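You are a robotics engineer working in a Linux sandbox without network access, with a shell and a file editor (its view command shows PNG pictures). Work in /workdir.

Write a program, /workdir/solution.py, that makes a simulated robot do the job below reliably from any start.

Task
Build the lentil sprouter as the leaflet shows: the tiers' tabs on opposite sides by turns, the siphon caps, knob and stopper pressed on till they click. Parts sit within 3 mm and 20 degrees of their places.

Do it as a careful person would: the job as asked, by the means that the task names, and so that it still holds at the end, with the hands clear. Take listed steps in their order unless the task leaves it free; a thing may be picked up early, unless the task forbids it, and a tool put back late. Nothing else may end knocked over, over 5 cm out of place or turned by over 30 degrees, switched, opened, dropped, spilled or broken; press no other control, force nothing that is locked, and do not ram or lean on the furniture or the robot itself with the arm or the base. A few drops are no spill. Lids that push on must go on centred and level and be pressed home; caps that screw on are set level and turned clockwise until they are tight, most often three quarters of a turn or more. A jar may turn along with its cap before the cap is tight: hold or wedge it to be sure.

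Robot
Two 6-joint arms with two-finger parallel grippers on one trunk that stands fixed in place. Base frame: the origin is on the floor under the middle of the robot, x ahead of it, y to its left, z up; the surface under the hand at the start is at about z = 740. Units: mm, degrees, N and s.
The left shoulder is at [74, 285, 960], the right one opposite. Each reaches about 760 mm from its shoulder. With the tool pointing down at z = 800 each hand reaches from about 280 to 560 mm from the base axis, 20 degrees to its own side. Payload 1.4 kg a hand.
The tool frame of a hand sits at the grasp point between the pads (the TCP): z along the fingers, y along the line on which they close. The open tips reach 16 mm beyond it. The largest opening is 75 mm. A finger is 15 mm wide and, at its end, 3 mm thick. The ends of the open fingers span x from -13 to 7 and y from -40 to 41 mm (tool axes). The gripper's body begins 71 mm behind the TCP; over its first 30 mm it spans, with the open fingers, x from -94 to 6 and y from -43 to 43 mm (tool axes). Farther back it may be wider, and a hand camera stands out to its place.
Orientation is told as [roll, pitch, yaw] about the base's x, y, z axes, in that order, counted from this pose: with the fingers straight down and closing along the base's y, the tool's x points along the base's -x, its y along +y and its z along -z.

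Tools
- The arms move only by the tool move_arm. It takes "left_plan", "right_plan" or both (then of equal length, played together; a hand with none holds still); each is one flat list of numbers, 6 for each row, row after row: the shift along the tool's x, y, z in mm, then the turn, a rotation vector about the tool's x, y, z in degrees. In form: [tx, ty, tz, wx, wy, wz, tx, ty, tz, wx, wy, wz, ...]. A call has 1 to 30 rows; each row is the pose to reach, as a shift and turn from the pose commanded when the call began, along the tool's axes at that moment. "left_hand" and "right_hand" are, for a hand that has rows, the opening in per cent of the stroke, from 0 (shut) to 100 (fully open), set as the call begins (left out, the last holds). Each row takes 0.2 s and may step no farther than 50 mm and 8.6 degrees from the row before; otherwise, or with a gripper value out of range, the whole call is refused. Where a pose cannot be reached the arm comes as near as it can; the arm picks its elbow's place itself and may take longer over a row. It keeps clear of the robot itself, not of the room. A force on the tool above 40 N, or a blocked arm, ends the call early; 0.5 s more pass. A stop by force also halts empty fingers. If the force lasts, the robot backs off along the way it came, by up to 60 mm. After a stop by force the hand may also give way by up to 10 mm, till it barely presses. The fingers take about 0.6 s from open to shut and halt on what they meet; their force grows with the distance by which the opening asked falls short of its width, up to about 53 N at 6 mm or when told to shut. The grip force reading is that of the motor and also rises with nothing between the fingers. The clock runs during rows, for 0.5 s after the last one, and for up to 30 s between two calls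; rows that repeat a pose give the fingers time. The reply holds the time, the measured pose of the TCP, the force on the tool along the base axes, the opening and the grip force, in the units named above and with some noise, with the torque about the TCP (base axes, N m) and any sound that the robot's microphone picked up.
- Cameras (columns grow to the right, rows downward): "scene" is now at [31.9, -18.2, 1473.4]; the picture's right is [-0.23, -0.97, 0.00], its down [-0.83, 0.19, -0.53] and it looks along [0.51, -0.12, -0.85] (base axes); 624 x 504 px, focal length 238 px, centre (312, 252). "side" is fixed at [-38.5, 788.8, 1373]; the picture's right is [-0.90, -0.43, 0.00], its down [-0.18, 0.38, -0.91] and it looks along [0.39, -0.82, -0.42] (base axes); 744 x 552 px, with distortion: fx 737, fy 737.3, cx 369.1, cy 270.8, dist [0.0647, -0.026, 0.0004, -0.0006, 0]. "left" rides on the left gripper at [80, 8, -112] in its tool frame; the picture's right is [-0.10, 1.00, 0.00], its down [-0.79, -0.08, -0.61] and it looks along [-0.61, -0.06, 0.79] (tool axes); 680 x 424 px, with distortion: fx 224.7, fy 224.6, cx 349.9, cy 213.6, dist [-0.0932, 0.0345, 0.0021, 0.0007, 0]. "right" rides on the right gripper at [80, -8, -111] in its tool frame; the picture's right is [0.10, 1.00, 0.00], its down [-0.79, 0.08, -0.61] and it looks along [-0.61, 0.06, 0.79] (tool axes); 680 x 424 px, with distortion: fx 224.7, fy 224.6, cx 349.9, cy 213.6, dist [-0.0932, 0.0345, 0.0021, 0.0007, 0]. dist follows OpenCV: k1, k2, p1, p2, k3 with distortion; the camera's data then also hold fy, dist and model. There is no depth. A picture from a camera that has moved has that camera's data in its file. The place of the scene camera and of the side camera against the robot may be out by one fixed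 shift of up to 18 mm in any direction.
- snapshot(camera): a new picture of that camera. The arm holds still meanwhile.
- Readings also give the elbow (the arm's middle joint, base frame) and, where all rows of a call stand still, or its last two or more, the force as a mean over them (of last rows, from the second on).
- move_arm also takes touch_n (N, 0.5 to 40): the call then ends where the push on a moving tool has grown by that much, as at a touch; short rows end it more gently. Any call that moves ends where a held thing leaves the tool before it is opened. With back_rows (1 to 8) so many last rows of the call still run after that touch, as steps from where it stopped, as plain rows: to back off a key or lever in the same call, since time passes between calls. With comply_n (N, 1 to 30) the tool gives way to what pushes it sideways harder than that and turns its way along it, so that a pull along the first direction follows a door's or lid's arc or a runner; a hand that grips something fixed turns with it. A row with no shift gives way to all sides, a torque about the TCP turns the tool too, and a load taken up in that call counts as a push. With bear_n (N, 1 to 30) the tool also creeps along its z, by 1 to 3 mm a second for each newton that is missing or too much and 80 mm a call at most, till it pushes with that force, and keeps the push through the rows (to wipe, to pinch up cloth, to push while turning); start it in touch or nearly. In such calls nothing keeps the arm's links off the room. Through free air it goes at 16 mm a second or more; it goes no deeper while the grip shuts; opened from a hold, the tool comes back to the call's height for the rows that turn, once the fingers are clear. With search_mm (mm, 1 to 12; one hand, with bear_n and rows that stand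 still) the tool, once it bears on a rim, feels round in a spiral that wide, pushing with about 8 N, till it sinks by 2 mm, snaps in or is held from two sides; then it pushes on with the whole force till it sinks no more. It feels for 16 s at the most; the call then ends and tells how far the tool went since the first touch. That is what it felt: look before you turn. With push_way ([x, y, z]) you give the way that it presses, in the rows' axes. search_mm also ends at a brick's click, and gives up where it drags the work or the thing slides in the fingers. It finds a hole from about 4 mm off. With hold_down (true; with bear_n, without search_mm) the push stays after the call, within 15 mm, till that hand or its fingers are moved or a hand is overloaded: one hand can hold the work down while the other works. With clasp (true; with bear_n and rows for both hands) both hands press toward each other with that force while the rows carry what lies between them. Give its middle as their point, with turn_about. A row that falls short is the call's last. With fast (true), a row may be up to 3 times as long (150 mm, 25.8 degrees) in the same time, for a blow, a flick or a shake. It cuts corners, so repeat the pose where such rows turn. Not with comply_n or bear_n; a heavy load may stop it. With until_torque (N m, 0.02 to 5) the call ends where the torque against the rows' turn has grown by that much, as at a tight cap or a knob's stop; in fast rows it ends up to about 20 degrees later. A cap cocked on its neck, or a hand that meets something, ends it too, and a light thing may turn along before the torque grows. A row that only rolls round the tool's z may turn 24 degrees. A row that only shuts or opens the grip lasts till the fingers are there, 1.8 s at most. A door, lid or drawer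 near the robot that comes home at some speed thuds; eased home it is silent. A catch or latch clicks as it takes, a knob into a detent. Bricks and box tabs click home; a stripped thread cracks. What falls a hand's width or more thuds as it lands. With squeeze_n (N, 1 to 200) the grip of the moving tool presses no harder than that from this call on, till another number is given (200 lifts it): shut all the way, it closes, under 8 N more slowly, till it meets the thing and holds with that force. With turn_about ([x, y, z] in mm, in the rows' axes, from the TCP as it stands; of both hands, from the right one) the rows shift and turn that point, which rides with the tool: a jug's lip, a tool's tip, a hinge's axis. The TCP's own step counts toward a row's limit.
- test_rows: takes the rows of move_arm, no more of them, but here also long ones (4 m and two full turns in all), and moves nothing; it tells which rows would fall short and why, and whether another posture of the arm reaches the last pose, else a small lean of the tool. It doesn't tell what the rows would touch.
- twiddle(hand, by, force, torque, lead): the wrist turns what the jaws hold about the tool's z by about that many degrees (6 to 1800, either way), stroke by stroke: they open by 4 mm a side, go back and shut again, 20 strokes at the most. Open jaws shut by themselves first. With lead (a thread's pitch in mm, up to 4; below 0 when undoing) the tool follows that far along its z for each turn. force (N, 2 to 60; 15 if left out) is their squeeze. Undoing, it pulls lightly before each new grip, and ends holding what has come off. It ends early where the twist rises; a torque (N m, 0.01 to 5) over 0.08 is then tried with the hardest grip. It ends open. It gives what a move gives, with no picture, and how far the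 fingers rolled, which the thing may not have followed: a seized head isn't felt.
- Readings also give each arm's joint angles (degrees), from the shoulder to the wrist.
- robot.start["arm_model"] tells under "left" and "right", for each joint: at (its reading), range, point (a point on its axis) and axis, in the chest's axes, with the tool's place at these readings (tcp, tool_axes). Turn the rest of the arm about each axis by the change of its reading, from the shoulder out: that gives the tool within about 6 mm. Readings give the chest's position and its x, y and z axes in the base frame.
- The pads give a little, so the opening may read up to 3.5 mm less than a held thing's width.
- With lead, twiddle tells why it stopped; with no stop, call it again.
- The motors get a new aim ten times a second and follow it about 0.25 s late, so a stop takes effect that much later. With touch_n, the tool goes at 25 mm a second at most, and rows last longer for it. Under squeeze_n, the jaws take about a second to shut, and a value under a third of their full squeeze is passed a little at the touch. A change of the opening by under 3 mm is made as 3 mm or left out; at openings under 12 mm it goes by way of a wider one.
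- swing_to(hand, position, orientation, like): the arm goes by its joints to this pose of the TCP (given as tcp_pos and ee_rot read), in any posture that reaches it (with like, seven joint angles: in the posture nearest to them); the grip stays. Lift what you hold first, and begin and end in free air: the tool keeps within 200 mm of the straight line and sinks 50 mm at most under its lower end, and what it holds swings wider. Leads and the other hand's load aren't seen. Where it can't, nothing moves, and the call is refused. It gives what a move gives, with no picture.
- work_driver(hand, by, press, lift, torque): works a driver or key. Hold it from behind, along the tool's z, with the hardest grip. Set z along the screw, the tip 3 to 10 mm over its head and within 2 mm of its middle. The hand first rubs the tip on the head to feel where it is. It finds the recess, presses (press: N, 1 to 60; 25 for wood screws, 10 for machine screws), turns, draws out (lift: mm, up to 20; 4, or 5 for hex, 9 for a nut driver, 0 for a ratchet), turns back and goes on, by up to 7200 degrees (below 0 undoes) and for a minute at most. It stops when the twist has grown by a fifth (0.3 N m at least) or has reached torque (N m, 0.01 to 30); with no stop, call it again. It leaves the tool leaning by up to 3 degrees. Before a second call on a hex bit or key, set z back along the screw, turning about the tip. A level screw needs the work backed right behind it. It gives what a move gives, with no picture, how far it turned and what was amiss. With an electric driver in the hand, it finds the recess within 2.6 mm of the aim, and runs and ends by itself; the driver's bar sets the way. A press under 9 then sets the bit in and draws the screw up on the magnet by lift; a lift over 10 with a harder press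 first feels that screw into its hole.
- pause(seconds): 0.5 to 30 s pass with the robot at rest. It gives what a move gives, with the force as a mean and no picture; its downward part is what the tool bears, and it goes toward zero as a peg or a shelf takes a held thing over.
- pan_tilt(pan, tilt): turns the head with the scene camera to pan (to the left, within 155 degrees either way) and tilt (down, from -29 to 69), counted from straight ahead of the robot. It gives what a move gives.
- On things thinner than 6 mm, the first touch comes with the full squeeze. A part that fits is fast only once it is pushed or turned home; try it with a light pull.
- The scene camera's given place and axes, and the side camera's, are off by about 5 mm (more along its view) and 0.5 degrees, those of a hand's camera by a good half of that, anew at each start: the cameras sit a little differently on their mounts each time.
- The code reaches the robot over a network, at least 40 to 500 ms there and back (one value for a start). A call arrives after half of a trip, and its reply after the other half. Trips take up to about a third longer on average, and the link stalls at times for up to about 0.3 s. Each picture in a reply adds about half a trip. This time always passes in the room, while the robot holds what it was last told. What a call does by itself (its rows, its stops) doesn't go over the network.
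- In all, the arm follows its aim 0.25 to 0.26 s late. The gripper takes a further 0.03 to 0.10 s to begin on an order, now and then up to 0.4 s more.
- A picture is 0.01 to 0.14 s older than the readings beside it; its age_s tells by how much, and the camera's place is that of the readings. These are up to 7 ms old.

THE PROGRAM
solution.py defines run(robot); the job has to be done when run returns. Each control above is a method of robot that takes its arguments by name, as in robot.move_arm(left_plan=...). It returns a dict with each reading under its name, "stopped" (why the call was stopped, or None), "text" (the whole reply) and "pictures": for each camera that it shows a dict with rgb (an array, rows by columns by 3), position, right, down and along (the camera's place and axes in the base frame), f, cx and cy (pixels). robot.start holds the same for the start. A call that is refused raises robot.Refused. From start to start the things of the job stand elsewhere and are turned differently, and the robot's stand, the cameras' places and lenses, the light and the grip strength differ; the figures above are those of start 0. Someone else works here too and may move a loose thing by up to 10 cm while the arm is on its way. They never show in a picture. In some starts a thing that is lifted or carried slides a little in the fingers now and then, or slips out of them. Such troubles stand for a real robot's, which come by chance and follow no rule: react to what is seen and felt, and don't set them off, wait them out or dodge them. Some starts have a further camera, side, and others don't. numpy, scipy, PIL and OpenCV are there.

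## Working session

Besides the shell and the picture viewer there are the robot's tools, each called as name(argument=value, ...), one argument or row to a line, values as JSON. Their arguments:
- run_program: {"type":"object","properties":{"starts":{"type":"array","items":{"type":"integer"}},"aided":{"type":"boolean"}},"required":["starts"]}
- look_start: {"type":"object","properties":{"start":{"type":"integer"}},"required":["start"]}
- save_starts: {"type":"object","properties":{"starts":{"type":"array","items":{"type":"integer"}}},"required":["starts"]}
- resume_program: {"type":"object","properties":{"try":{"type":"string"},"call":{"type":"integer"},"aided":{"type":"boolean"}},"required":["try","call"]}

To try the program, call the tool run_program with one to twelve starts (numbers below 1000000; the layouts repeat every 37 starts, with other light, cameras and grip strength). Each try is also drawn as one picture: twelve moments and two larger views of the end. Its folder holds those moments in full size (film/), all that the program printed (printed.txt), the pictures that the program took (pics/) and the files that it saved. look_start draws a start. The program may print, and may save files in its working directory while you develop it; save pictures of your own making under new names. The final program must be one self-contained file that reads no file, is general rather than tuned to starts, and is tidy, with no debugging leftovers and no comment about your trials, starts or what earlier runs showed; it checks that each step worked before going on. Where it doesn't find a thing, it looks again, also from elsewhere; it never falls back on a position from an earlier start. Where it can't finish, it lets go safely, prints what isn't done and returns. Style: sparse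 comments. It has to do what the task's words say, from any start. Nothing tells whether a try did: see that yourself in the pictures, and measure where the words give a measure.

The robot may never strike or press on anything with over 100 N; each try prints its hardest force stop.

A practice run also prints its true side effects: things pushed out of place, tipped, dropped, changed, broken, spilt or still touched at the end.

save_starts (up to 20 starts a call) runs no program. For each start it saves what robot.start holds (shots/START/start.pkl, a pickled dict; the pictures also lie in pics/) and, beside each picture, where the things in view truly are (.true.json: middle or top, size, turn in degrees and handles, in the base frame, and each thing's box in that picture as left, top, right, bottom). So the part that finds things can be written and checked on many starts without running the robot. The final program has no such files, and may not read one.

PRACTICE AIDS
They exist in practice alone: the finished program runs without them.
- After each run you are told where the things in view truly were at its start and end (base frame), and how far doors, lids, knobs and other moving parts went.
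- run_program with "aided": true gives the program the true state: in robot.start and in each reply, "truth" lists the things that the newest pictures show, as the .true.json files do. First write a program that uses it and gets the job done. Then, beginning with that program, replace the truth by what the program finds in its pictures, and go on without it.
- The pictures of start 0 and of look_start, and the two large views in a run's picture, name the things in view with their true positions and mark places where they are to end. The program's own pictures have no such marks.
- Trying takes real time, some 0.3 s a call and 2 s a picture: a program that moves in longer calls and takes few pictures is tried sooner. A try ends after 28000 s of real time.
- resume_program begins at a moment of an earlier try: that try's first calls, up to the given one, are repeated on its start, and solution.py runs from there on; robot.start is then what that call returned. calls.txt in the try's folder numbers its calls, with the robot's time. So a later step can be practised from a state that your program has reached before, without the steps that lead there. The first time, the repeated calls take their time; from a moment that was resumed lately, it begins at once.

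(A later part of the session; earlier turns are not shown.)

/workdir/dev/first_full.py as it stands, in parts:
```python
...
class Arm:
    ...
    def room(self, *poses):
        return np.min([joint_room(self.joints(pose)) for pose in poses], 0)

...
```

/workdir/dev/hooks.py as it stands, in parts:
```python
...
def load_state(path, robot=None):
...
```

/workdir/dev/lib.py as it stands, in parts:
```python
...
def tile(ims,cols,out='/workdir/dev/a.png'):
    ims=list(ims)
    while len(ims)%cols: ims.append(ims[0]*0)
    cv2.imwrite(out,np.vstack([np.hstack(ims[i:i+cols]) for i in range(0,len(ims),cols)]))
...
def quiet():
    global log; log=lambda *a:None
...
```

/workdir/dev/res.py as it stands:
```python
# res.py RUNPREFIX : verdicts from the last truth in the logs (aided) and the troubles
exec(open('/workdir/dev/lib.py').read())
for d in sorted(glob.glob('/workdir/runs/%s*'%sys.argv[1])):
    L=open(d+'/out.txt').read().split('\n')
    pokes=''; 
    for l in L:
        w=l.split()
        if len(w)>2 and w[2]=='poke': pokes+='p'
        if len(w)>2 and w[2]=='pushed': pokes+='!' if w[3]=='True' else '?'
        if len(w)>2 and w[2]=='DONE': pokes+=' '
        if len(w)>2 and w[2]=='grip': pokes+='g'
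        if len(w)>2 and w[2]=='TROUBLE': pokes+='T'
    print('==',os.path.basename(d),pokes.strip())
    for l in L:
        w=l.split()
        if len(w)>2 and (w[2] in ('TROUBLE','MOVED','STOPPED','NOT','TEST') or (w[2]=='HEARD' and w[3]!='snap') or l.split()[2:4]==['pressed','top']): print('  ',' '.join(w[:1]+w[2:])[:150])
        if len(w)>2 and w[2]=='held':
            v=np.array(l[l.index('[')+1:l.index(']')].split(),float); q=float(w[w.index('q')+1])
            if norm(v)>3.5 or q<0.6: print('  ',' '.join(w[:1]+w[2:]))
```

run_program(
  starts=[77,78,79,80,81,82,83,84,85,86,88,89],
)

```text
start 77: the program ran to its end; ended at 788 s after 412 calls; force stops 0; side effects: none; picture: runs/043_start77/film.png
truly, at the start (base frame, mm): sprouter catch bowl middle [508.0, -189.0, 765.0], turned -89.0 degrees; green sprouting tier middle [540.0, -360.0, 761.0], turned -9.0 degrees; yellow sprouting tier middle [367.0, 39.0, 761.0], turned 49.0 degrees; orange sprouting tier middle [533.0, -13.0, 761.0], turned 29.0 degrees; sprouter lid middle [366.0, -381.0, 752.0], turned -69.0 degrees; siphon cap middle [368.0, -132.0, 749.0], turned -97.0 degrees; siphon cap middle [341.0, -223.0, 749.0], turned -52.0 degrees; siphon cap middle [436.0, -291.0, 751.0], turned -102.0 degrees; wooden lid knob middle [287.0, -79.0, 754.0], turned 59.0 degrees; filler stopper middle [285.0, -168.0, 752.0], turned 62.0 degrees; vent cap middle [307.0, 188.0, 748.0], turned -89.0 degrees; hand wheel middle [497.0, 186.0, 752.0], turned -89.0 degrees; stuffer crosshead middle [402.0, 250.0, 751.0], turned -85.0 degrees; wing nut middle [310.0, 328.0, 750.0], turned -59.0 degrees; stuffer piston middle [541.0, 282.0, 822.0], turned -149.0 degrees
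truly, at the end (base frame, mm): sprouter catch bowl middle [508.0, -189.0, 765.0], turned -89.0 degrees; green sprouting tier middle [508.0, -200.0, 805.0], turned -93.0 degrees; yellow sprouting tier middle [509.0, -180.0, 841.0], turned 86.0 degrees; orange sprouting tier middle [508.0, -199.0, 877.0], turned -93.0 degrees; sprouter lid middle [509.0, -188.0, 904.0], turned -93.0 degrees; siphon cap middle [507.0, -214.0, 805.0], turned -103.0 degrees; siphon cap middle [508.0, -213.0, 877.0], turned 49.0 degrees; siphon cap middle [510.0, -166.0, 841.0], turned -85.0 degrees; wooden lid knob middle [509.0, -188.0, 916.0], turned 35.0 degrees; filler stopper middle [507.0, -223.0, 915.0], turned 46.0 degrees; wing nut middle [309.0, 413.0, 750.0], turned -119.0 degrees; stuffing nozzle middle [339.0, 514.0, 751.0], turned -89.0 degrees; wing nut middle [310.0, 328.0, 750.0], turned -59.0 degrees; vent cap middle [307.0, 188.0, 748.0], turned -89.0 degrees; piston seal middle [401.0, 640.0, 745.0], turned -89.0 degrees; stuffer crosshead middle [402.0, 250.0, 751.0], turned -85.0 degrees
The sprouter is built.
calls 412 time 787.4 cpu 113

start 78: the program ran to its end; ended at 660 s after 413 calls; force stops 0; side effects: none; picture: runs/043_start78/film.png
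truly, at the start (base frame, mm): sprouter catch bowl middle [614.0, -224.0, 765.0], turned -89.0 degrees; green sprouting tier middle [646.0, -396.0, 761.0], turned -9.0 degrees; yellow sprouting tier middle [459.0, 23.0, 761.0], turned 89.0 degrees; orange sprouting tier middle [647.0, -47.0, 761.0], turned 22.0 degrees; sprouter lid middle [470.0, -406.0, 752.0], turned -57.0 degrees; siphon cap middle [521.0, -154.0, 751.0], turned -52.0 degrees; siphon cap middle [451.0, -275.0, 751.0], turned -95.0 degrees; siphon cap middle [545.0, -318.0, 749.0], turned 149.0 degrees; wooden lid knob middle [393.0, -347.0, 754.0], turned -128.0 degrees; filler stopper middle [421.0, -235.0, 752.0], turned -110.0 degrees; vent cap middle [413.0, 153.0, 748.0], turned -89.0 degrees; stuffer crosshead middle [508.0, 214.0, 751.0], turned -85.0 degrees; wing nut middle [416.0, 293.0, 750.0], turned -59.0 degrees; hand wheel middle [604.0, 151.0, 752.0], turned -89.0 degrees; wing nut middle [415.0, 378.0, 750.0], turned -119.0 degrees
truly, at the end (base frame, mm): sprouter catch bowl middle [614.0, -224.0, 765.0], turned -89.0 degrees; green sprouting tier middle [615.0, -235.0, 805.0], turned -90.0 degrees; yellow sprouting tier middle [616.0, -216.0, 841.0], turned 89.0 degrees; orange sprouting tier middle [615.0, -235.0, 877.0], turned -92.0 degrees; sprouter lid middle [616.0, -226.0, 904.0], turned -95.0 degrees; siphon cap middle [616.0, -202.0, 841.0], turned -72.0 degrees; siphon cap middle [615.0, -249.0, 877.0], turned -39.0 degrees; siphon cap middle [615.0, -249.0, 805.0], turned 171.0 degrees; wooden lid knob middle [616.0, -226.0, 916.0], turned 8.0 degrees; filler stopper middle [613.0, -260.0, 915.0], turned 4.0 degrees; wing nut middle [415.0, 378.0, 750.0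], turned -119.0 degrees; stuffing nozzle middle [445.0, 478.0, 751.0], turned -89.0 degrees; wing nut middle [416.0, 293.0, 750.0], turned -59.0 degrees
The sprouter is built.
calls 413 time 660.2 cpu 87

start 79: the program ran to its end; ended at 575 s after 373 calls; force stops 0; side effects: none; picture: runs/043_start79/film.png
truly, at the start (base frame, mm): sprouter catch bowl middle [508.0, -189.0, 765.0], turned -89.0 degrees; green sprouting tier middle [540.0, -360.0, 761.0], turned -9.0 degrees; yellow sprouting tier middle [322.0, 30.0, 761.0], turned -65.0 degrees; orange sprouting tier middle [535.0, -17.0, 761.0], turned 11.0 degrees; sprouter lid middle [366.0, -381.0, 752.0], turned -69.0 degrees; siphon cap middle [387.0, -86.0, 749.0], turned 9.0 degrees; siphon cap middle [322.0, -203.0, 749.0], turned 152.0 degrees; siphon cap middle [361.0, -145.0, 751.0], turned -108.0 degrees; wooden lid knob middle [297.0, -242.0, 754.0], turned -26.0 degrees; filler stopper middle [282.0, -133.0, 752.0], turned -68.0 degrees; vent cap middle [307.0, 188.0, 748.0], turned -89.0 degrees; hand wheel middle [497.0, 186.0, 752.0], turned -89.0 degrees; stuffer crosshead middle [402.0, 250.0, 751.0], turned -85.0 degrees; wing nut middle [310.0, 328.0, 750.0], turned -59.0 degrees
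truly, at the end (base frame, mm): sprouter catch bowl middle [508.0, -189.0, 765.0], turned -89.0 degrees; green sprouting tier middle [509.0, -199.0, 805.0], turned -90.0 degrees; yellow sprouting tier middle [508.0, -180.0, 841.0], turned 90.0 degrees; orange sprouting tier middle [509.0, -200.0, 877.0], turned -89.0 degrees; sprouter lid middle [509.0, -189.0, 904.0], turned -88.0 degrees; siphon cap middle [509.0, -213.0, 805.0], turned -98.0 degrees; siphon cap middle [508.0, -166.0, 841.0], turned -127.0 degrees; siphon cap middle [509.0, -214.0, 877.0], turned 33.0 degrees; wooden lid knob middle [509.0, -189.0, 916.0], turned 104.0 degrees; filler stopper middle [510.0, -224.0, 915.0], turned -90.0 degrees; wing nut middle [309.0, 413.0, 750.0], turned -119.0 degrees; stuffing nozzle middle [339.0, 514.0, 751.0], turned -89.0 degrees; wing nut middle [310.0, 328.0, 750.0], turned -59.0 degrees; vent cap middle [307.0, 188.0, 748.0], turned -89.0 degrees; piston seal middle [401.0, 640.0, 745.0], turned -89.0 degrees; stuffer crosshead middle [402.0, 250.0, 751.0], turned -85.0 degrees
The sprouter is built.
calls 373 time 575.1 cpu 85

start 80: the program ran to its end; ended at 714 s after 387 calls; force stops 0; side effects: none; picture: runs/043_start80/film.png
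truly, at the start (base frame, mm): sprouter catch bowl middle [579.0, -189.0, 765.0], turned -89.0 degrees; green sprouting tier middle [611.0, -360.0, 761.0], turned -9.0 degrees; yellow sprouting tier middle [430.0, 4.0, 761.0], turned 59.0 degrees; orange sprouting tier middle [606.0, -17.0, 761.0], turned 11.0 degrees; sprouter lid middle [425.0, -395.0, 752.0], turned -48.0 degrees; siphon cap middle [451.0, -260.0, 749.0], turned -44.0 degrees; siphon cap middle [500.0, -112.0, 751.0], turned -78.0 degrees; siphon cap middle [510.0, -303.0, 749.0], turned 45.0 degrees; wooden lid knob middle [353.0, -241.0, 754.0], turned 76.0 degrees; filler stopper middle [378.0, -126.0, 752.0], turned -161.0 degrees; vent cap middle [378.0, 188.0, 748.0], turned -89.0 degrees; stuffer crosshead middle [472.0, 250.0, 751.0], turned -85.0 degrees; wing nut middle [381.0, 328.0, 750.0], turned -59.0 degrees; hand wheel middle [568.0, 186.0, 752.0], turned -89.0 degrees
truly, at the end (base frame, mm): sprouter catch bowl middle [579.0, -189.0, 765.0], turned -89.0 degrees; green sprouting tier middle [580.0, -199.0, 805.0], turned -89.0 degrees; yellow sprouting tier middle [578.0, -180.0, 841.0], turned 93.0 degrees; orange sprouting tier middle [581.0, -199.0, 877.0], turned -83.0 degrees; sprouter lid middle [580.0, -189.0, 904.0], turned -88.0 degrees; siphon cap middle [578.0, -166.0, 841.0], turned 12.0 degrees; siphon cap middle [582.0, -213.0, 877.0], turned -54.0 degrees; siphon cap middle [580.0, -213.0, 805.0], turned 119.0 degrees; wooden lid knob middle [580.0, -189.0, 916.0], turned -164.0 degrees; filler stopper middle [581.0, -224.0, 915.0], turned -70.0 degrees; wing nut middle [380.0, 413.0, 750.0], turned -119.0 degrees; wing nut middle [381.0, 328.0, 750.0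], turned -59.0 degrees; stuffing nozzle middle [410.0, 514.0, 751.0], turned -89.0 degrees
The sprouter is built.
calls 387 time 713.7 cpu 85

start 81: the program ran to its end; ended at 561 s after 374 calls; force stops 0; side effects: none; picture: runs/043_start81/film.png
truly, at the start (base frame, mm): sprouter catch bowl middle [543.0, 176.0, 765.0], turned -44.0 degrees; green sprouting tier middle [686.0, 61.0, 761.0], turned 10.0 degrees; yellow sprouting tier middle [294.0, 239.0, 761.0], turned 101.0 degrees; orange sprouting tier middle [440.0, 317.0, 761.0], turned 56.0 degrees; sprouter lid middle [592.0, -120.0, 752.0], turned -26.0 degrees; siphon cap middle [394.0, 118.0, 749.0], turned -26.0 degrees; siphon cap middle [446.0, 77.0, 751.0], turned -37.0 degrees; siphon cap middle [565.0, 62.0, 749.0], turned 52.0 degrees; wooden lid knob middle [363.0, 66.0, 754.0], turned -16.0 degrees; filler stopper middle [488.0, 29.0, 752.0], turned -84.0 degrees; vent cap middle [134.0, 300.0, 748.0], turned -44.0 degrees; hand wheel middle [270.0, 433.0, 752.0], turned -44.0 degrees; stuffer crosshead middle [157.0, 410.0, 751.0], turned -40.0 degrees; stuffer piston middle [234.0, 532.0, 822.0], turned -104.0 degrees; leaflet middle [716.0, 354.0, 873.0], turned -44.0 degrees
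truly, at the end (base frame, mm): sprouter catch bowl middle [543.0, 175.0, 765.0], turned -44.0 degrees; green sprouting tier middle [550.0, 168.0, 805.0], turned -44.0 degrees; yellow sprouting tier middle [536.0, 182.0, 841.0], turned 133.0 degrees; orange sprouting tier middle [550.0, 168.0, 877.0], turned -48.0 degrees; sprouter lid middle [544.0, 175.0, 904.0], turned -48.0 degrees; siphon cap middle [526.0, 192.0, 841.0], turned -47.0 degrees; siphon cap middle [560.0, 158.0, 877.0], turned 25.0 degrees; siphon cap middle [560.0, 159.0, 805.0], turned -9.0 degrees; wooden lid knob middle [544.0, 175.0, 916.0], turned 76.0 degrees; filler stopper middle [568.0, 149.0, 915.0], turned -62.0 degrees; vent cap middle [134.0, 300.0, 748.0], turned -44.0 degrees; stuffer crosshead middle [157.0, 410.0, 751.0], turned -40.0 degrees; hand wheel middle [270.0, 433.0, 752.0], turned -44.0 degrees; stuffer piston middle [234.0, 532.0, 822.0], turned -104.0 degrees
The sprouter is built.
calls 374 time 560.6 cpu 71

start 82: the program ran to its end; ended at 798 s after 517 calls; force stops 0; side effects: none; picture: runs/043_start82/film.png
truly, at the start (base frame, mm): sprouter catch bowl middle [570.0, -209.0, 765.0], turned -118.0 degrees; green sprouting tier middle [546.0, -402.0, 761.0], turned -20.0 degrees; yellow sprouting tier middle [373.0, -39.0, 761.0], turned -136.0 degrees; orange sprouting tier middle [593.0, -6.0, 761.0], turned 48.0 degrees; sprouter lid middle [345.0, -451.0, 752.0], turned -25.0 degrees; siphon cap middle [404.0, -144.0, 749.0], turned -137.0 degrees; siphon cap middle [350.0, -220.0, 749.0], turned -144.0 degrees; siphon cap middle [443.0, -186.0, 749.0], turned 112.0 degrees; wooden lid knob middle [332.0, -139.0, 754.0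], turned 114.0 degrees; filler stopper middle [341.0, -286.0, 752.0], turned 150.0 degrees; vent cap middle [343.0, 153.0, 748.0], turned -89.0 degrees; stuffer crosshead middle [437.0, 214.0, 751.0], turned -85.0 degrees; hand wheel middle [533.0, 151.0, 752.0], turned -89.0 degrees; wing nut middle [346.0, 293.0, 750.0], turned -59.0 degrees; stuffer piston middle [576.0, 246.0, 822.0], turned -149.0 degrees; wing nut middle [344.0, 378.0, 750.0], turned -119.0 degrees
truly, at the end (base frame, mm): sprouter catch bowl middle [570.0, -209.0, 765.0], turned -118.0 degrees; green sprouting tier middle [569.0, -220.0, 805.0], turned -91.0 degrees; yellow sprouting tier middle [570.0, -201.0, 841.0], turned 90.0 degrees; orange sprouting tier middle [570.0, -220.0, 877.0], turned -87.0 degrees; sprouter lid middle [571.0, -210.0, 904.0], turned -89.0 degrees; siphon cap middle [570.0, -187.0, 841.0], turned -143.0 degrees; siphon cap middle [571.0, -234.0, 877.0], turned 82.0 degrees; siphon cap middle [569.0, -234.0, 805.0], turned -94.0 degrees; wooden lid knob middle [571.0, -210.0, 916.0], turned -141.0 degrees; filler stopper middle [571.0, -245.0, 915.0], turned -119.0 degrees; wing nut middle [344.0, 378.0, 750.0], turned -119.0 degrees; stuffing nozzle middle [374.0, 478.0, 751.0], turned -89.0 degrees; wing nut middle [346.0, 293.0, 750.0], turned -59.0 degrees; piston seal middle [436.0, 604.0, 745.0], turned -89.0 degrees; vent cap middle [343.0, 153.0, 748.0], turned -89.0 degrees
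Trouble: the siphon cap slipped out of the fingers.
The sprouter is built.
calls 517 time 797.5 cpu 131

start 83: the program ran to its end; ended at 776 s after 448 calls; force stops 0; side effects: none; picture: runs/043_start83/film.png
truly, at the start (base frame, mm): sprouter catch bowl middle [579.0, -260.0, 765.0], turned -89.0 degrees; green sprouting tier middle [611.0, -431.0, 761.0], turned -9.0 degrees; yellow sprouting tier middle [454.0, -25.0, 761.0], turned 27.0 degrees; orange sprouting tier middle [606.0, -75.0, 761.0], turned 30.0 degrees; sprouter lid middle [387.0, -407.0, 752.0], turned -29.0 degrees; siphon cap middle [457.0, -195.0, 749.0], turned -152.0 degrees; siphon cap middle [422.0, -294.0, 751.0], turned -72.0 degrees; siphon cap middle [490.0, -375.0, 749.0], turned -140.0 degrees; wooden lid knob middle [393.0, -220.0, 754.0], turned 179.0 degrees; filler stopper middle [378.0, -163.0, 752.0], turned 91.0 degrees; vent cap middle [378.0, 117.0, 748.0], turned -89.0 degrees; stuffer crosshead middle [472.0, 179.0, 751.0], turned -85.0 degrees; wing nut middle [381.0, 258.0, 750.0], turned -59.0 degrees; hand wheel middle [568.0, 115.0, 752.0], turned -89.0 degrees
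truly, at the end (base frame, mm): sprouter catch bowl middle [508.0, -276.0, 765.0], turned -90.0 degrees; green sprouting tier middle [509.0, -287.0, 805.0], turned -90.0 degrees; yellow sprouting tier middle [508.0, -268.0, 841.0], turned 91.0 degrees; orange sprouting tier middle [508.0, -288.0, 877.0], turned -90.0 degrees; sprouter lid middle [507.0, -278.0, 904.0], turned -90.0 degrees; siphon cap middle [508.0, -302.0, 877.0], turned 59.0 degrees; siphon cap middle [508.0, -254.0, 841.0], turned 8.0 degrees; siphon cap middle [509.0, -301.0, 805.0], turned -90.0 degrees; wooden lid knob middle [507.0, -278.0, 916.0], turned -173.0 degrees; filler stopper middle [508.0, -313.0, 915.0], turned -149.0 degrees; wing nut middle [380.0, 343.0, 750.0], turned -119.0 degrees; stuffing nozzle middle [410.0, 443.0, 751.0], turned -89.0 degrees; wing nut middle [381.0, 258.0, 750.0], turned -59.0 degrees; piston seal middle [472.0, 569.0, 745.0], turned -89.0 degrees
Trouble: something is in the way under the siphon cap.
The sprouter is built.
calls 448 time 776.0 cpu 109

start 84: the program ran to its end; ended at 753 s after 439 calls; force stops 0; side effects: none; picture: runs/043_start84/film.png
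truly, at the start (base frame, mm): sprouter catch bowl middle [508.0, -189.0, 765.0], turned -89.0 degrees; green sprouting tier middle [540.0, -360.0, 761.0], turned -9.0 degrees; yellow sprouting tier middle [373.0, 36.0, 761.0], turned 41.0 degrees; orange sprouting tier middle [535.0, -17.0, 761.0], turned 11.0 degrees; sprouter lid middle [328.0, -393.0, 752.0], turned -152.0 degrees; siphon cap middle [348.0, -115.0, 749.0], turned -3.0 degrees; siphon cap middle [360.0, -194.0, 751.0], turned -66.0 degrees; siphon cap middle [429.0, -278.0, 749.0], turned -156.0 degrees; wooden lid knob middle [292.0, -126.0, 754.0], turned 167.0 degrees; filler stopper middle [282.0, -216.0, 752.0], turned -149.0 degrees; vent cap middle [307.0, 188.0, 748.0], turned -89.0 degrees; hand wheel middle [497.0, 186.0, 752.0], turned -89.0 degrees; stuffer crosshead middle [402.0, 250.0, 751.0], turned -85.0 degrees; wing nut middle [310.0, 328.0, 750.0], turned -59.0 degrees; stuffer piston middle [541.0, 282.0, 822.0], turned -149.0 degrees
truly, at the end (base frame, mm): sprouter catch bowl middle [508.0, -189.0, 765.0], turned -89.0 degrees; green sprouting tier middle [509.0, -199.0, 805.0], turned -91.0 degrees; yellow sprouting tier middle [510.0, -180.0, 841.0], turned 88.0 degrees; orange sprouting tier middle [508.0, -200.0, 877.0], turned -92.0 degrees; sprouter lid middle [509.0, -189.0, 904.0], turned -91.0 degrees; siphon cap middle [510.0, -166.0, 841.0], turned -44.0 degrees; siphon cap middle [508.0, -214.0, 877.0], turned -71.0 degrees; siphon cap middle [508.0, -213.0, 805.0], turned 99.0 degrees; wooden lid knob middle [509.0, -189.0, 916.0], turned 164.0 degrees; filler stopper middle [508.0, -224.0, 915.0], turned 4.0 degrees; wing nut middle [309.0, 413.0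, 750.0], turned -119.0 degrees; wing nut middle [310.0, 328.0, 750.0], turned -59.0 degrees; stuffing nozzle middle [339.0, 514.0, 751.0], turned -89.0 degrees; vent cap middle [307.0, 188.0, 748.0], turned -89.0 degrees; stuffer crosshead middle [402.0, 250.0, 751.0], turned -85.0 degrees; piston seal middle [401.0, 640.0, 745.0], turned -89.0 degrees
Trouble: the stopper has been moved.
The sprouter is built.
calls 439 time 752.9 cpu 105

start 85: the program ran to its end; ended at 601 s after 380 calls; force stops 0; side effects: none; picture: runs/043_start85/film.png
truly, at the start (base frame, mm): sprouter catch bowl middle [508.0, -118.0, 765.0], turned -89.0 degrees; green sprouting tier middle [540.0, -290.0, 761.0], turned -9.0 degrees; yellow sprouting tier middle [366.0, 108.0, 761.0], turned 86.0 degrees; orange sprouting tier middle [535.0, 54.0, 761.0], turned 11.0 degrees; sprouter lid middle [317.0, -355.0, 752.0], turned -113.0 degrees; siphon cap middle [363.0, -161.0, 751.0], turned -107.0 degrees; siphon cap middle [427.0, -164.0, 751.0], turned -117.0 degrees; siphon cap middle [283.0, -239.0, 749.0], turned 76.0 degrees; wooden lid knob middle [323.0, -28.0, 754.0], turned -125.0 degrees; filler stopper middle [346.0, -232.0, 752.0], turned -160.0 degrees; vent cap middle [307.0, 259.0, 748.0], turned -89.0 degrees; hand wheel middle [497.0, 257.0, 752.0], turned -89.0 degrees; stuffer crosshead middle [402.0, 320.0, 751.0], turned -85.0 degrees; wing nut middle [310.0, 399.0, 750.0], turned -59.0 degrees; stuffer piston middle [541.0, 352.0, 822.0], turned -149.0 degrees
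truly, at the end (base frame, mm): sprouter catch bowl middle [508.0, -118.0, 765.0], turned -89.0 degrees; green sprouting tier middle [508.0, -128.0, 805.0], turned -90.0 degrees; yellow sprouting tier middle [509.0, -109.0, 841.0], turned 90.0 degrees; orange sprouting tier middle [509.0, -129.0, 877.0], turned -88.0 degrees; sprouter lid middle [508.0, -119.0, 904.0], turned -88.0 degrees; siphon cap middle [509.0, -95.0, 841.0], turned 52.0 degrees; siphon cap middle [508.0, -142.0, 805.0], turned -177.0 degrees; siphon cap middle [510.0, -143.0, 877.0], turned -69.0 degrees; wooden lid knob middle [508.0, -119.0, 916.0], turned -27.0 degrees; filler stopper middle [509.0, -154.0, 915.0], turned -20.0 degrees; wing nut middle [309.0, 484.0, 750.0], turned -119.0 degrees; wing nut middle [310.0, 399.0, 750.0], turned -59.0 degrees; stuffing nozzle middle [339.0, 584.0, 751.0], turned -89.0 degrees; vent cap middle [307.0, 259.0, 748.0], turned -89.0 degrees; stuffer crosshead middle [402.0, 320.0, 751.0], turned -85.0 degrees; stuffer stand middle [500.0, 512.0, 824.0], turned -89.0 degrees
The sprouter is built.
calls 380 time 601.2 cpu 72

start 86: the program ran to its end; ended at 761 s after 448 calls; force stops 0; side effects: none; picture: runs/043_start86/film.png
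truly, at the start (base frame, mm): sprouter catch bowl middle [543.0, -154.0, 765.0], turned -89.0 degrees; green sprouting tier middle [573.0, -371.0, 761.0], turned -135.0 degrees; yellow sprouting tier middle [408.0, 74.0, 761.0], turned 83.0 degrees; orange sprouting tier middle [571.0, 19.0, 761.0], turned 11.0 degrees; sprouter lid middle [379.0, -341.0, 752.0], turned 65.0 degrees; siphon cap middle [376.0, -112.0, 749.0], turned -170.0 degrees; siphon cap middle [422.0, -87.0, 749.0], turned -130.0 degrees; siphon cap middle [392.0, -211.0, 751.0], turned -73.0 degrees; wooden lid knob middle [354.0, -186.0, 754.0], turned -43.0 degrees; filler stopper middle [467.0, -240.0, 752.0], turned -35.0 degrees; vent cap middle [343.0, 224.0, 748.0], turned -89.0 degrees; stuffer crosshead middle [437.0, 285.0, 751.0], turned -85.0 degrees; hand wheel middle [533.0, 221.0, 752.0], turned -89.0 degrees; wing nut middle [346.0, 364.0, 750.0], turned -59.0 degrees
truly, at the end (base frame, mm): sprouter catch bowl middle [543.0, -154.0, 765.0], turned -89.0 degrees; green sprouting tier middle [544.0, -164.0, 805.0], turned -88.0 degrees; yellow sprouting tier middle [543.0, -143.0, 841.0], turned 93.0 degrees; orange sprouting tier middle [544.0, -163.0, 877.0], turned -83.0 degrees; sprouter lid middle [543.0, -152.0, 904.0], turned -83.0 degrees; siphon cap middle [542.0, -129.0, 841.0], turned 7.0 degrees; siphon cap middle [544.0, -178.0, 805.0], turned 62.0 degrees; siphon cap middle [546.0, -177.0, 877.0], turned -27.0 degrees; wooden lid knob middle [543.0, -152.0, 916.0], turned 83.0 degrees; filler stopper middle [547.0, -187.0, 915.0], turned 62.0 degrees; wing nut middle [345.0, 449.0, 750.0], turned -119.0 degrees; wing nut middle [346.0, 364.0, 750.0],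 turned -59.0 degrees; stuffing nozzle middle [374.0, 549.0, 751.0], turned -89.0 degrees; vent cap middle [343.0, 224.0, 748.0], turned -89.0 degrees; stuffer crosshead middle [437.0, 285.0, 751.0], turned -85.0 degrees
The sprouter is built.
calls 448 time 761.3 cpu 100

start 88: the program ran to its end; ended at 656 s after 377 calls; force stops 0; side effects: none; picture: runs/043_start88/film.png
truly, at the start (base frame, mm): sprouter catch bowl middle [508.0, -259.0, 765.0], turned -89.0 degrees; green sprouting tier middle [542.0, -438.0, 761.0], turned -5.0 degrees; yellow sprouting tier middle [364.0, -37.0, 761.0], turned 66.0 degrees; orange sprouting tier middle [535.0, -87.0, 761.0], turned 11.0 degrees; sprouter lid middle [318.0, -477.0, 752.0], turned 47.0 degrees; siphon cap middle [414.0, -141.0, 749.0], turned 17.0 degrees; siphon cap middle [366.0, -338.0, 751.0], turned -108.0 degrees; siphon cap middle [295.0, -306.0, 749.0], turned 122.0 degrees; wooden lid knob middle [342.0, -185.0, 754.0], turned -9.0 degrees; filler stopper middle [323.0, -256.0, 752.0], turned -150.0 degrees; vent cap middle [307.0, 118.0, 748.0], turned -89.0 degrees; stuffer crosshead middle [401.0, 179.0, 751.0], turned -85.0 degrees; hand wheel middle [497.0, 115.0, 752.0], turned -89.0 degrees; wing nut middle [310.0, 258.0, 750.0], turned -59.0 degrees; stuffer piston middle [541.0, 211.0, 822.0], turned -149.0 degrees; wing nut middle [309.0, 343.0, 750.0], turned -119.0 degrees
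truly, at the end (base frame, mm): sprouter catch bowl middle [466.0, -218.0, 765.0], turned -91.0 degrees; green sprouting tier middle [467.0, -228.0, 805.0], turned -91.0 degrees; yellow sprouting tier middle [467.0, -208.0, 841.0], turned 90.0 degrees; orange sprouting tier middle [466.0, -227.0, 877.0], turned -91.0 degrees; sprouter lid middle [467.0, -216.0, 904.0], turned -90.0 degrees; siphon cap middle [467.0, -242.0, 805.0], turned 66.0 degrees; siphon cap middle [466.0, -241.0, 877.0], turned 72.0 degrees; siphon cap middle [467.0, -194.0, 841.0], turned 150.0 degrees; wooden lid knob middle [467.0, -216.0, 916.0], turned -9.0 degrees; filler stopper middle [467.0, -251.0, 915.0], turned -30.0 degrees; wing nut middle [309.0, 343.0, 750.0], turned -119.0 degrees; stuffing nozzle middle [339.0, 443.0, 751.0], turned -89.0 degrees; wing nut middle [310.0, 258.0, 750.0], turned -59.0 degrees; piston seal middle [401.0, 569.0, 745.0], turned -89.0 degrees; stuffer stand middle [500.0, 370.0, 824.0], turned -89.0 degrees
The sprouter is built.
calls 377 time 656.0 cpu 86

start 89: the program ran to its end; ended at 600 s after 390 calls; force stops 0; side effects: none; picture: runs/043_start89/film.png
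truly, at the start (base frame, mm): sprouter catch bowl middle [579.0, -259.0, 765.0], turned -89.0 degrees; green sprouting tier middle [611.0, -431.0, 761.0], turned -9.0 degrees; yellow sprouting tier middle [488.0, -16.0, 761.0], turned 42.0 degrees; orange sprouting tier middle [606.0, -87.0, 761.0], turned 11.0 degrees; sprouter lid middle [437.0, -452.0, 752.0], turned -69.0 degrees; siphon cap middle [440.0, -172.0, 749.0], turned 14.0 degrees; siphon cap middle [519.0, -177.0, 751.0], turned -97.0 degrees; siphon cap middle [430.0, -284.0, 749.0], turned -15.0 degrees; wooden lid knob middle [367.0, -276.0, 754.0], turned 129.0 degrees; filler stopper middle [412.0, -236.0, 752.0], turned 154.0 degrees; vent cap middle [378.0, 118.0, 748.0], turned -89.0 degrees; stuffer crosshead middle [472.0, 179.0, 751.0], turned -85.0 degrees; wing nut middle [381.0, 258.0, 750.0], turned -59.0 degrees; hand wheel middle [568.0, 115.0, 752.0], turned -89.0 degrees; wing nut middle [380.0, 343.0, 750.0], turned -119.0 degrees; stuffer piston middle [612.0, 211.0, 822.0], turned -149.0 degrees
truly, at the end (base frame, mm): sprouter catch bowl middle [579.0, -259.0, 765.0], turned -89.0 degrees; green sprouting tier middle [580.0, -270.0, 805.0], turned -90.0 degrees; yellow sprouting tier middle [580.0, -251.0, 841.0], turned 88.0 degrees; orange sprouting tier middle [580.0, -272.0, 877.0], turned -92.0 degrees; sprouter lid middle [580.0, -261.0, 904.0], turned -94.0 degrees; siphon cap middle [579.0, -286.0, 877.0], turned -11.0 degrees; siphon cap middle [579.0, -284.0, 805.0], turned -148.0 degrees; siphon cap middle [581.0, -237.0, 841.0], turned 2.0 degrees; wooden lid knob middle [580.0, -261.0, 916.0], turned -105.0 degrees; filler stopper middle [578.0, -296.0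, 915.0], turned -99.0 degrees; wing nut middle [380.0, 343.0, 750.0], turned -119.0 degrees; stuffing nozzle middle [410.0, 443.0, 751.0], turned -89.0 degrees; wing nut middle [381.0, 258.0, 750.0], turned -59.0 degrees; piston seal middle [471.0, 569.0, 745.0], turned -89.0 degrees
The sprouter is built.
calls 390 time 600.3 cpu 75
```

```bash
cd /workdir/dev; python res.py 043 | grep -v " held " | cut -c1-150; grep -B6 -A1 TROUBLE ../runs/043_start83/out.txt | cut -c1-200; cat > cen.py <<'E'
exec(open('/workdir/dev/lib.py').read())
quiet()
T={'043_start77':(1,1),'043_start78':(2,-2),'043_start79':(1,0),'043_start80':(1,0),'043_start81':(1,0),'043_start82':(1,-1),'043_start83':(-1,-2),'043_start84':(1,0),'043_start85':(0,-1),'043_start86':(0,2),'043_start88':(1,2),'043_start89':(1,-2),'042_start72':(-2,-2),'042_start87':(0,2),'042_start71':(2,0),'041_start60':(1,-2),'041_start63':(2,1),'041_start53':(2,0)}
for r,t in T.items():
    c=load_state(glob.glob('/workdir/runs/%s/state*done11.pkl'%r)[0])
    print(r,t,*[(p.mark.point-c.bowl.mark.point)[:2].round(1) for p in c.stack[1:]])
E
python cen.py; grep -E "straighten|nested|pushed" ../runs/043_start78/out.txt | cut -c1-120
```

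```text
== 043_start77 gp gggp! gp gp! gp ggp! gp gpp! gpp!
== 043_start78 gp gggp! gp gp! gpgp gp! gp gp! gp!
== 043_start79 gp ggp! gp ggp! gp gp! gp gp! gp!
== 043_start80 gp ggp! gp ggp! gp gp! gp gp! gpp!
== 043_start81 gp ggp! gp ggp! gp gp! gp gp! gp!
== 043_start82 gp ggp! gp gTgp! gpgp ggp! gpgp gp! gp!
   161 TROUBLE the siphon cap slipped out of the fingers
   322 MOVED [] GONE ['siphon cap'] of 0
   324 MOVED [] GONE ['siphon cap'] of 0
== 043_start83 gp gTgggp! gp gp! gp ggp! gp gp! gp!
   32 MOVED [('bowl', array([-69.35, -16.91, 1.26]))] GONE [] of 6
   34 MOVED [('bowl', array([-69.48, -16.4 , 0.93]))] GONE [] of 6
   78 TROUBLE something is in the way under the siphon cap
   154 MOVED [('yellow tier', array([-7.69, 11.54, 3.85]))] GONE [] of 5
== 043_start84 gp gggp! gp ggp! gp gp! gp gpp! Tgp!
   391 MOVED [('stopper', array([ 40.15, -68.45, 0.41]))] GONE [] of 2
   393 MOVED [('stopper', array([ 46.59, -80.14, -0.03]))] GONE [] of 2
   393 TROUBLE the stopper has been moved
== 043_start85 gp gppppp! gp gp! gp ggp! gp gp! gp!
== 043_start86 gp gggp! gp ggp! gp gp! gpgp gp! gppp!
== 043_start88 ggp gp! gp ggp! gp gp! gp gp! gpp!
   26 MOVED [('bowl', array([-40.56, 41.15, -0.3 ]))] GONE [] of 4
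   28 MOVED [('bowl', array([-40.54, 41.16, -0.26]))] GONE [] of 4
== 043_start89 gp gp! gp ggpp! gp ggp! gp gpp! gpp!
 75  141.9     sight lid          d 603 shown 0.70 q 0.93 [-0.37 -4.17 -1.75]
 75  141.9   look right 1 wobble [ 0.07  0.09 -0.01 -0.03  0.02 -0.04] miss [-3.8   2.11  3.52]
 76  143.6   play right 2 {} -> [371.95 102.79 779.83] err [-0.18  0.51 -0.89 -0.    0.21  0.16] F [-1.4 -0.5  0.1] gap 21.3 None None []
 77  145.6   play right 18 {'touch_n': 4} -> [371.81 102.44 772.02] err [  0.04   1.03 -27.04  -0.     0.11   0.16] F [-0.5 -0.1  1. ] gap 21.3 stopped in row 7 (right hand): the force on the tool cha
 78  147.2   play right 14 {'touch_n': 4} -> [371.52 102.65 771.91] err [  0.39   0.95 -26.93  -0.     0.21   0.06] F [1.9 0.3 4.1] gap 21.3 stopped in row 4 (right hand): the force on the tool change
 78  147.2 set down [ 0.03  0.06 14.97]
 78  147.2 TROUBLE something is in the way under the siphon cap 
 79  148.9   play right 5 {} -> [371.09 102.98 807.86] err [ 0.47 -0.22  4.06  0.2   0.    0.  ] F [-0.1  0.6 -1.4] gap 21.3 None None []
043_start77 (1, 1) [ 0.5 -1. ] [ 0.8 -1.4] [ 1.1 -2.6] [2.2 0.1]
043_start78 (2, -2) [ 1.6 -0.2] [ 1.4 -1.7] [ 2.9 -0.3] [ 0.7 -2.5]
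043_start79 (1, 0) [ 1.8 -0.4] [ 1.8 -1.6] [ 1.  -2.7] [ 1.7 -0.2]
043_start80 (1, 0) [ 0.5 -0.4] [ 2.7 -0.9] [ 1.6 -0.3] [ 1.2 -0.3]
043_start81 (1, 0) [0.6 0.6] [-0.7  0.5] [-0.6  1.3] [2.2 0.7]
043_start82 (1, -1) [ 0.6 -0.5] [-1.1 -1.5] [ 0.8 -1.4] [ 0.8 -1.3]
043_start83 (-1, -2) [ 2.1 -1.4] [ 1.4 -1.3] [ 0.4 -1. ] [ 0.2 -1.4]
043_start84 (1, 0) [1.8 1.4] [ 2.9 -0.6] [ 1.1 -0.2] [ 1.1 -0.3]
043_start85 (0, -1) [-0.   0.6] [ 2.5 -0.7] [ 1.8 -0.7] [ 3.6 -2.4]
043_start86 (0, 2) [0.2 0.7] [ 1.8 -1.6] [-0.2  0.8] [0.5 0.7]
043_start88 (1, 2) [1.1 0.2] [ 0.6 -0.1] [-0.1  0.6] [1.6 1. ]
043_start89 (1, -2) [ 0.8 -1.7] [ 4.8 -1.5] [ 2.8 -2.2] [ 2.9 -2.2]
042_start72 (-2, -2) [ 1.3 -0.8] [ 0.3 -0.6] [ 0.6 -0.3] [ 1.2 -1.5]
042_start87 (0, 2) [-0.4  0.7] [0.  1.9] [1.6 0.8] [2.2 2. ]
042_start71 (2, 0) [0.3 1.2] [ 1.9 -0.1] [-0.3 -0.3] [ 1.2 -0.4]
041_start60 (1, -2) [1.9 0.1] [ 2.7 -0.4] [ 2.7 -0.5] [ 1.9 -2.3]
041_start63 (2, 1) [ 0.6 -1.4] [-1.5 -0.7] [ 1.3 -0.9] [0.9 0.9]
041_start53 (2, 0) [0.4 0.3] [ 2.9 -0.8] [ 0.9 -1.2] [ 1.9 -0.6]
 60  106.0 straighten [-2.23 -0.24 -0.  ] [0.35 0.57 0.53]
 65  113.0 nested [ 0.07 -0.91 -0.44] tilt [-1.04  0.09] q 0.95 yaw -90.8 of -89.5
142  271.8 pushed True [  1.49  -1.83 -20.18]
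145  274.5 straighten [-1.93  2.05 -0.  ] [ 1.61 -0.2   0.35]
171  311.9 straighten [-1.79 -0.58 -0.  ] [ 1.1  -0.55  0.33]
176  319.0 nested [0.33 0.78 0.45] tilt [-0.66  0.47] q 0.96 yaw 89.7 of 87.7
207  368.6 pushed True [ -0.1    1.12 -19.07]
210  371.3 straighten [-2.23 -1.77 -0.  ] [ 0.22 -0.57  0.24]
246  418.5 straighten [-2.28  0.63 -0.  ] [-0.13  0.71 -0.87]
251  425.2 nested [-1.44 -1.02  0.96] tilt [-0.34  0.77] q 0.96 yaw -57.9 of -90.2
273  451.4 straighten [-1.13  2.26 -0.  ] [0.62 0.2  0.08]
278  458.8 nested [-0.47  0.84  0.39] tilt [-0.24  1.24] q 0.91 yaw -94.2 of -90.2
303  499.4 pushed True [  0.98  -1.94 -19.94]
306  502.2 straighten [-2.79  2.82 -0.  ] [1.59 0.23 0.03]
332  538.9 straighten [-3.97  0.02 -0.  ] [-0.38  0.32  0.26]
337  544.8 nested [-2.26 -2.2   0.5 ] tilt [-0.17  0.14] q 1.00 yaw -95.4 of -94.8
368  592.4 pushed True [  2.14  -0.23 -15.2 ]
371  595.2 straighten [-2.98  2.74 -0.  ] [-1.26 -1.    0.28]
405  647.1 pushed True [  2.24   2.78 -10.92]
408  649.9 straighten [-2.89 -0.33 -0.  ] [1.36 0.12 0.7 ]
```

```bash
cd /workdir/dev; ls ../runs/043_start83/*.pkl | xargs -n1 basename | head -5; grep -E "find stopper|posture|travel" ../runs/043_start83/out.txt | awk '$1<80' | cut -c1-120 | tail -22; cat > hm.py <<'E'
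exec(open('/workdir/dev/lib.py').read())
quiet()
ims=[]
for r in sys.argv[1:]:
    c=load_state(glob.glob('/workdir/runs/%s/state*done1.pkl'%r)[0])
    h=np.minimum(c.room.heights,100)[40:140,25:215]
    im=cv2.applyColorMap((h*2.5).astype('uint8'),cv2.COLORMAP_JET)[::-1,::-1]
    ims.append(cv2.resize(im,None,fx=4,fy=4,interpolation=cv2.INTER_NEAREST))
tile(ims,2)
E
python hm.py 043_start83 043_start89 043_start85 043_start78
```

```text
calls.pkl
state_023_done1.pkl
state_026_done2.pkl
state_045_over_green.pkl
state_056_done3.pkl
 23   39.3   posture siphon cap [ 455.84 -206.28  740.  ] standing 0.65 lying 0.10 26.0
 23   39.3   posture siphon cap [ 485.84 -383.78  740.  ] standing 0.53 lying 0.07 41.0
 23   39.3   posture siphon cap [488.34 101.22 740.  ] standing 0.60 lying 0.59 26.0
 23   39.3   posture siphon cap [ 420.84 -301.28  740.  ] standing 0.20 lying 0.50 82.0
 23   39.3   posture siphon cap [ 485.84 -383.78  740.  ] standing 0.53 lying 0.07 41.0
 23   39.3   posture siphon cap [488.34 101.22 740.  ] standing 0.60 lying 0.59 26.0
 23   39.3   posture siphon cap [ 420.84 -301.28  740.  ] standing 0.20 lying 0.50 82.0
 23   39.3   posture siphon cap [488.34 101.22 740.  ] standing 0.60 lying 0.59 26.0
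 23   39.3   find stopper 0.96 0.09 [ 378.34 -171.28  740.  ]
 23   39.3   posture stopper [383.34  98.72 740.  ] standing 0.79 lying 0.60 172.0
 23   39.3   find stopper 0.69 0.60 [383.34  98.72 740.  ]
 23   39.3 travel right [ 596.56 -270.74  864.53] [ 4.68 56.78 46.7  54.95 89.72 -2.39] cost 208 lack 0 of 27
 26   55.8 travel right [ 591.52 -442.27  845.74] [-13.99  62.74  39.39  56.92  84.68 -17.37] cost 193 lack 0 of 27
 29   60.9 travel right [ 547.34 -419.42  819.4 ] [-14.12  55.28  58.64  59.1   70.65 -76.98] cost 118 lack 0 of 27
 42   78.6 travel right [ 521.16 -235.48  864.03] [10.49 37.26 81.13 42.29 99.18 24.84] cost 304 lack 0 of 27
 53   96.4 travel right [ 543.25 -286.51  899.77] [ 3.11 52.97 44.85 70.54 89.68 -2.48] cost 127 lack 0 of 27
 56   99.5 travel right [ 423.6  -203.34  827.22] [ 20.31  11.89 136.12  -7.79 102.43  13.43] cost 294 lack 0 of 27
 59  103.8 travel right [ 428.97 -230.47  869.25] [  4.86   8.29 127.4    9.91  65.21 -35.41] cost 99 lack 0 of 27
 62  108.3   posture siphon cap [ 457.02 -204.35  740.  ] standing 0.64 lying 0.05 26.0
 62  108.3 travel right [ 456.82 -204.29  797.5 ] [ 21.17  37.69  97.    43.68  89.23 -98.83] cost 194 lack 0 of 27
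 71  130.9 travel right [371.47 102.6  796.94] [48.92 61.39 53.01 63.7  88.71 94.87] cost 546 lack 0 of 27
 79  148.9 travel right [ 371.84 -113.22  796.94] [ 25.85  28.56 112.65  37.04  89.14 101.8 ] cost 321 lack 0 of 27xargs: basename: terminated by signal 13
```

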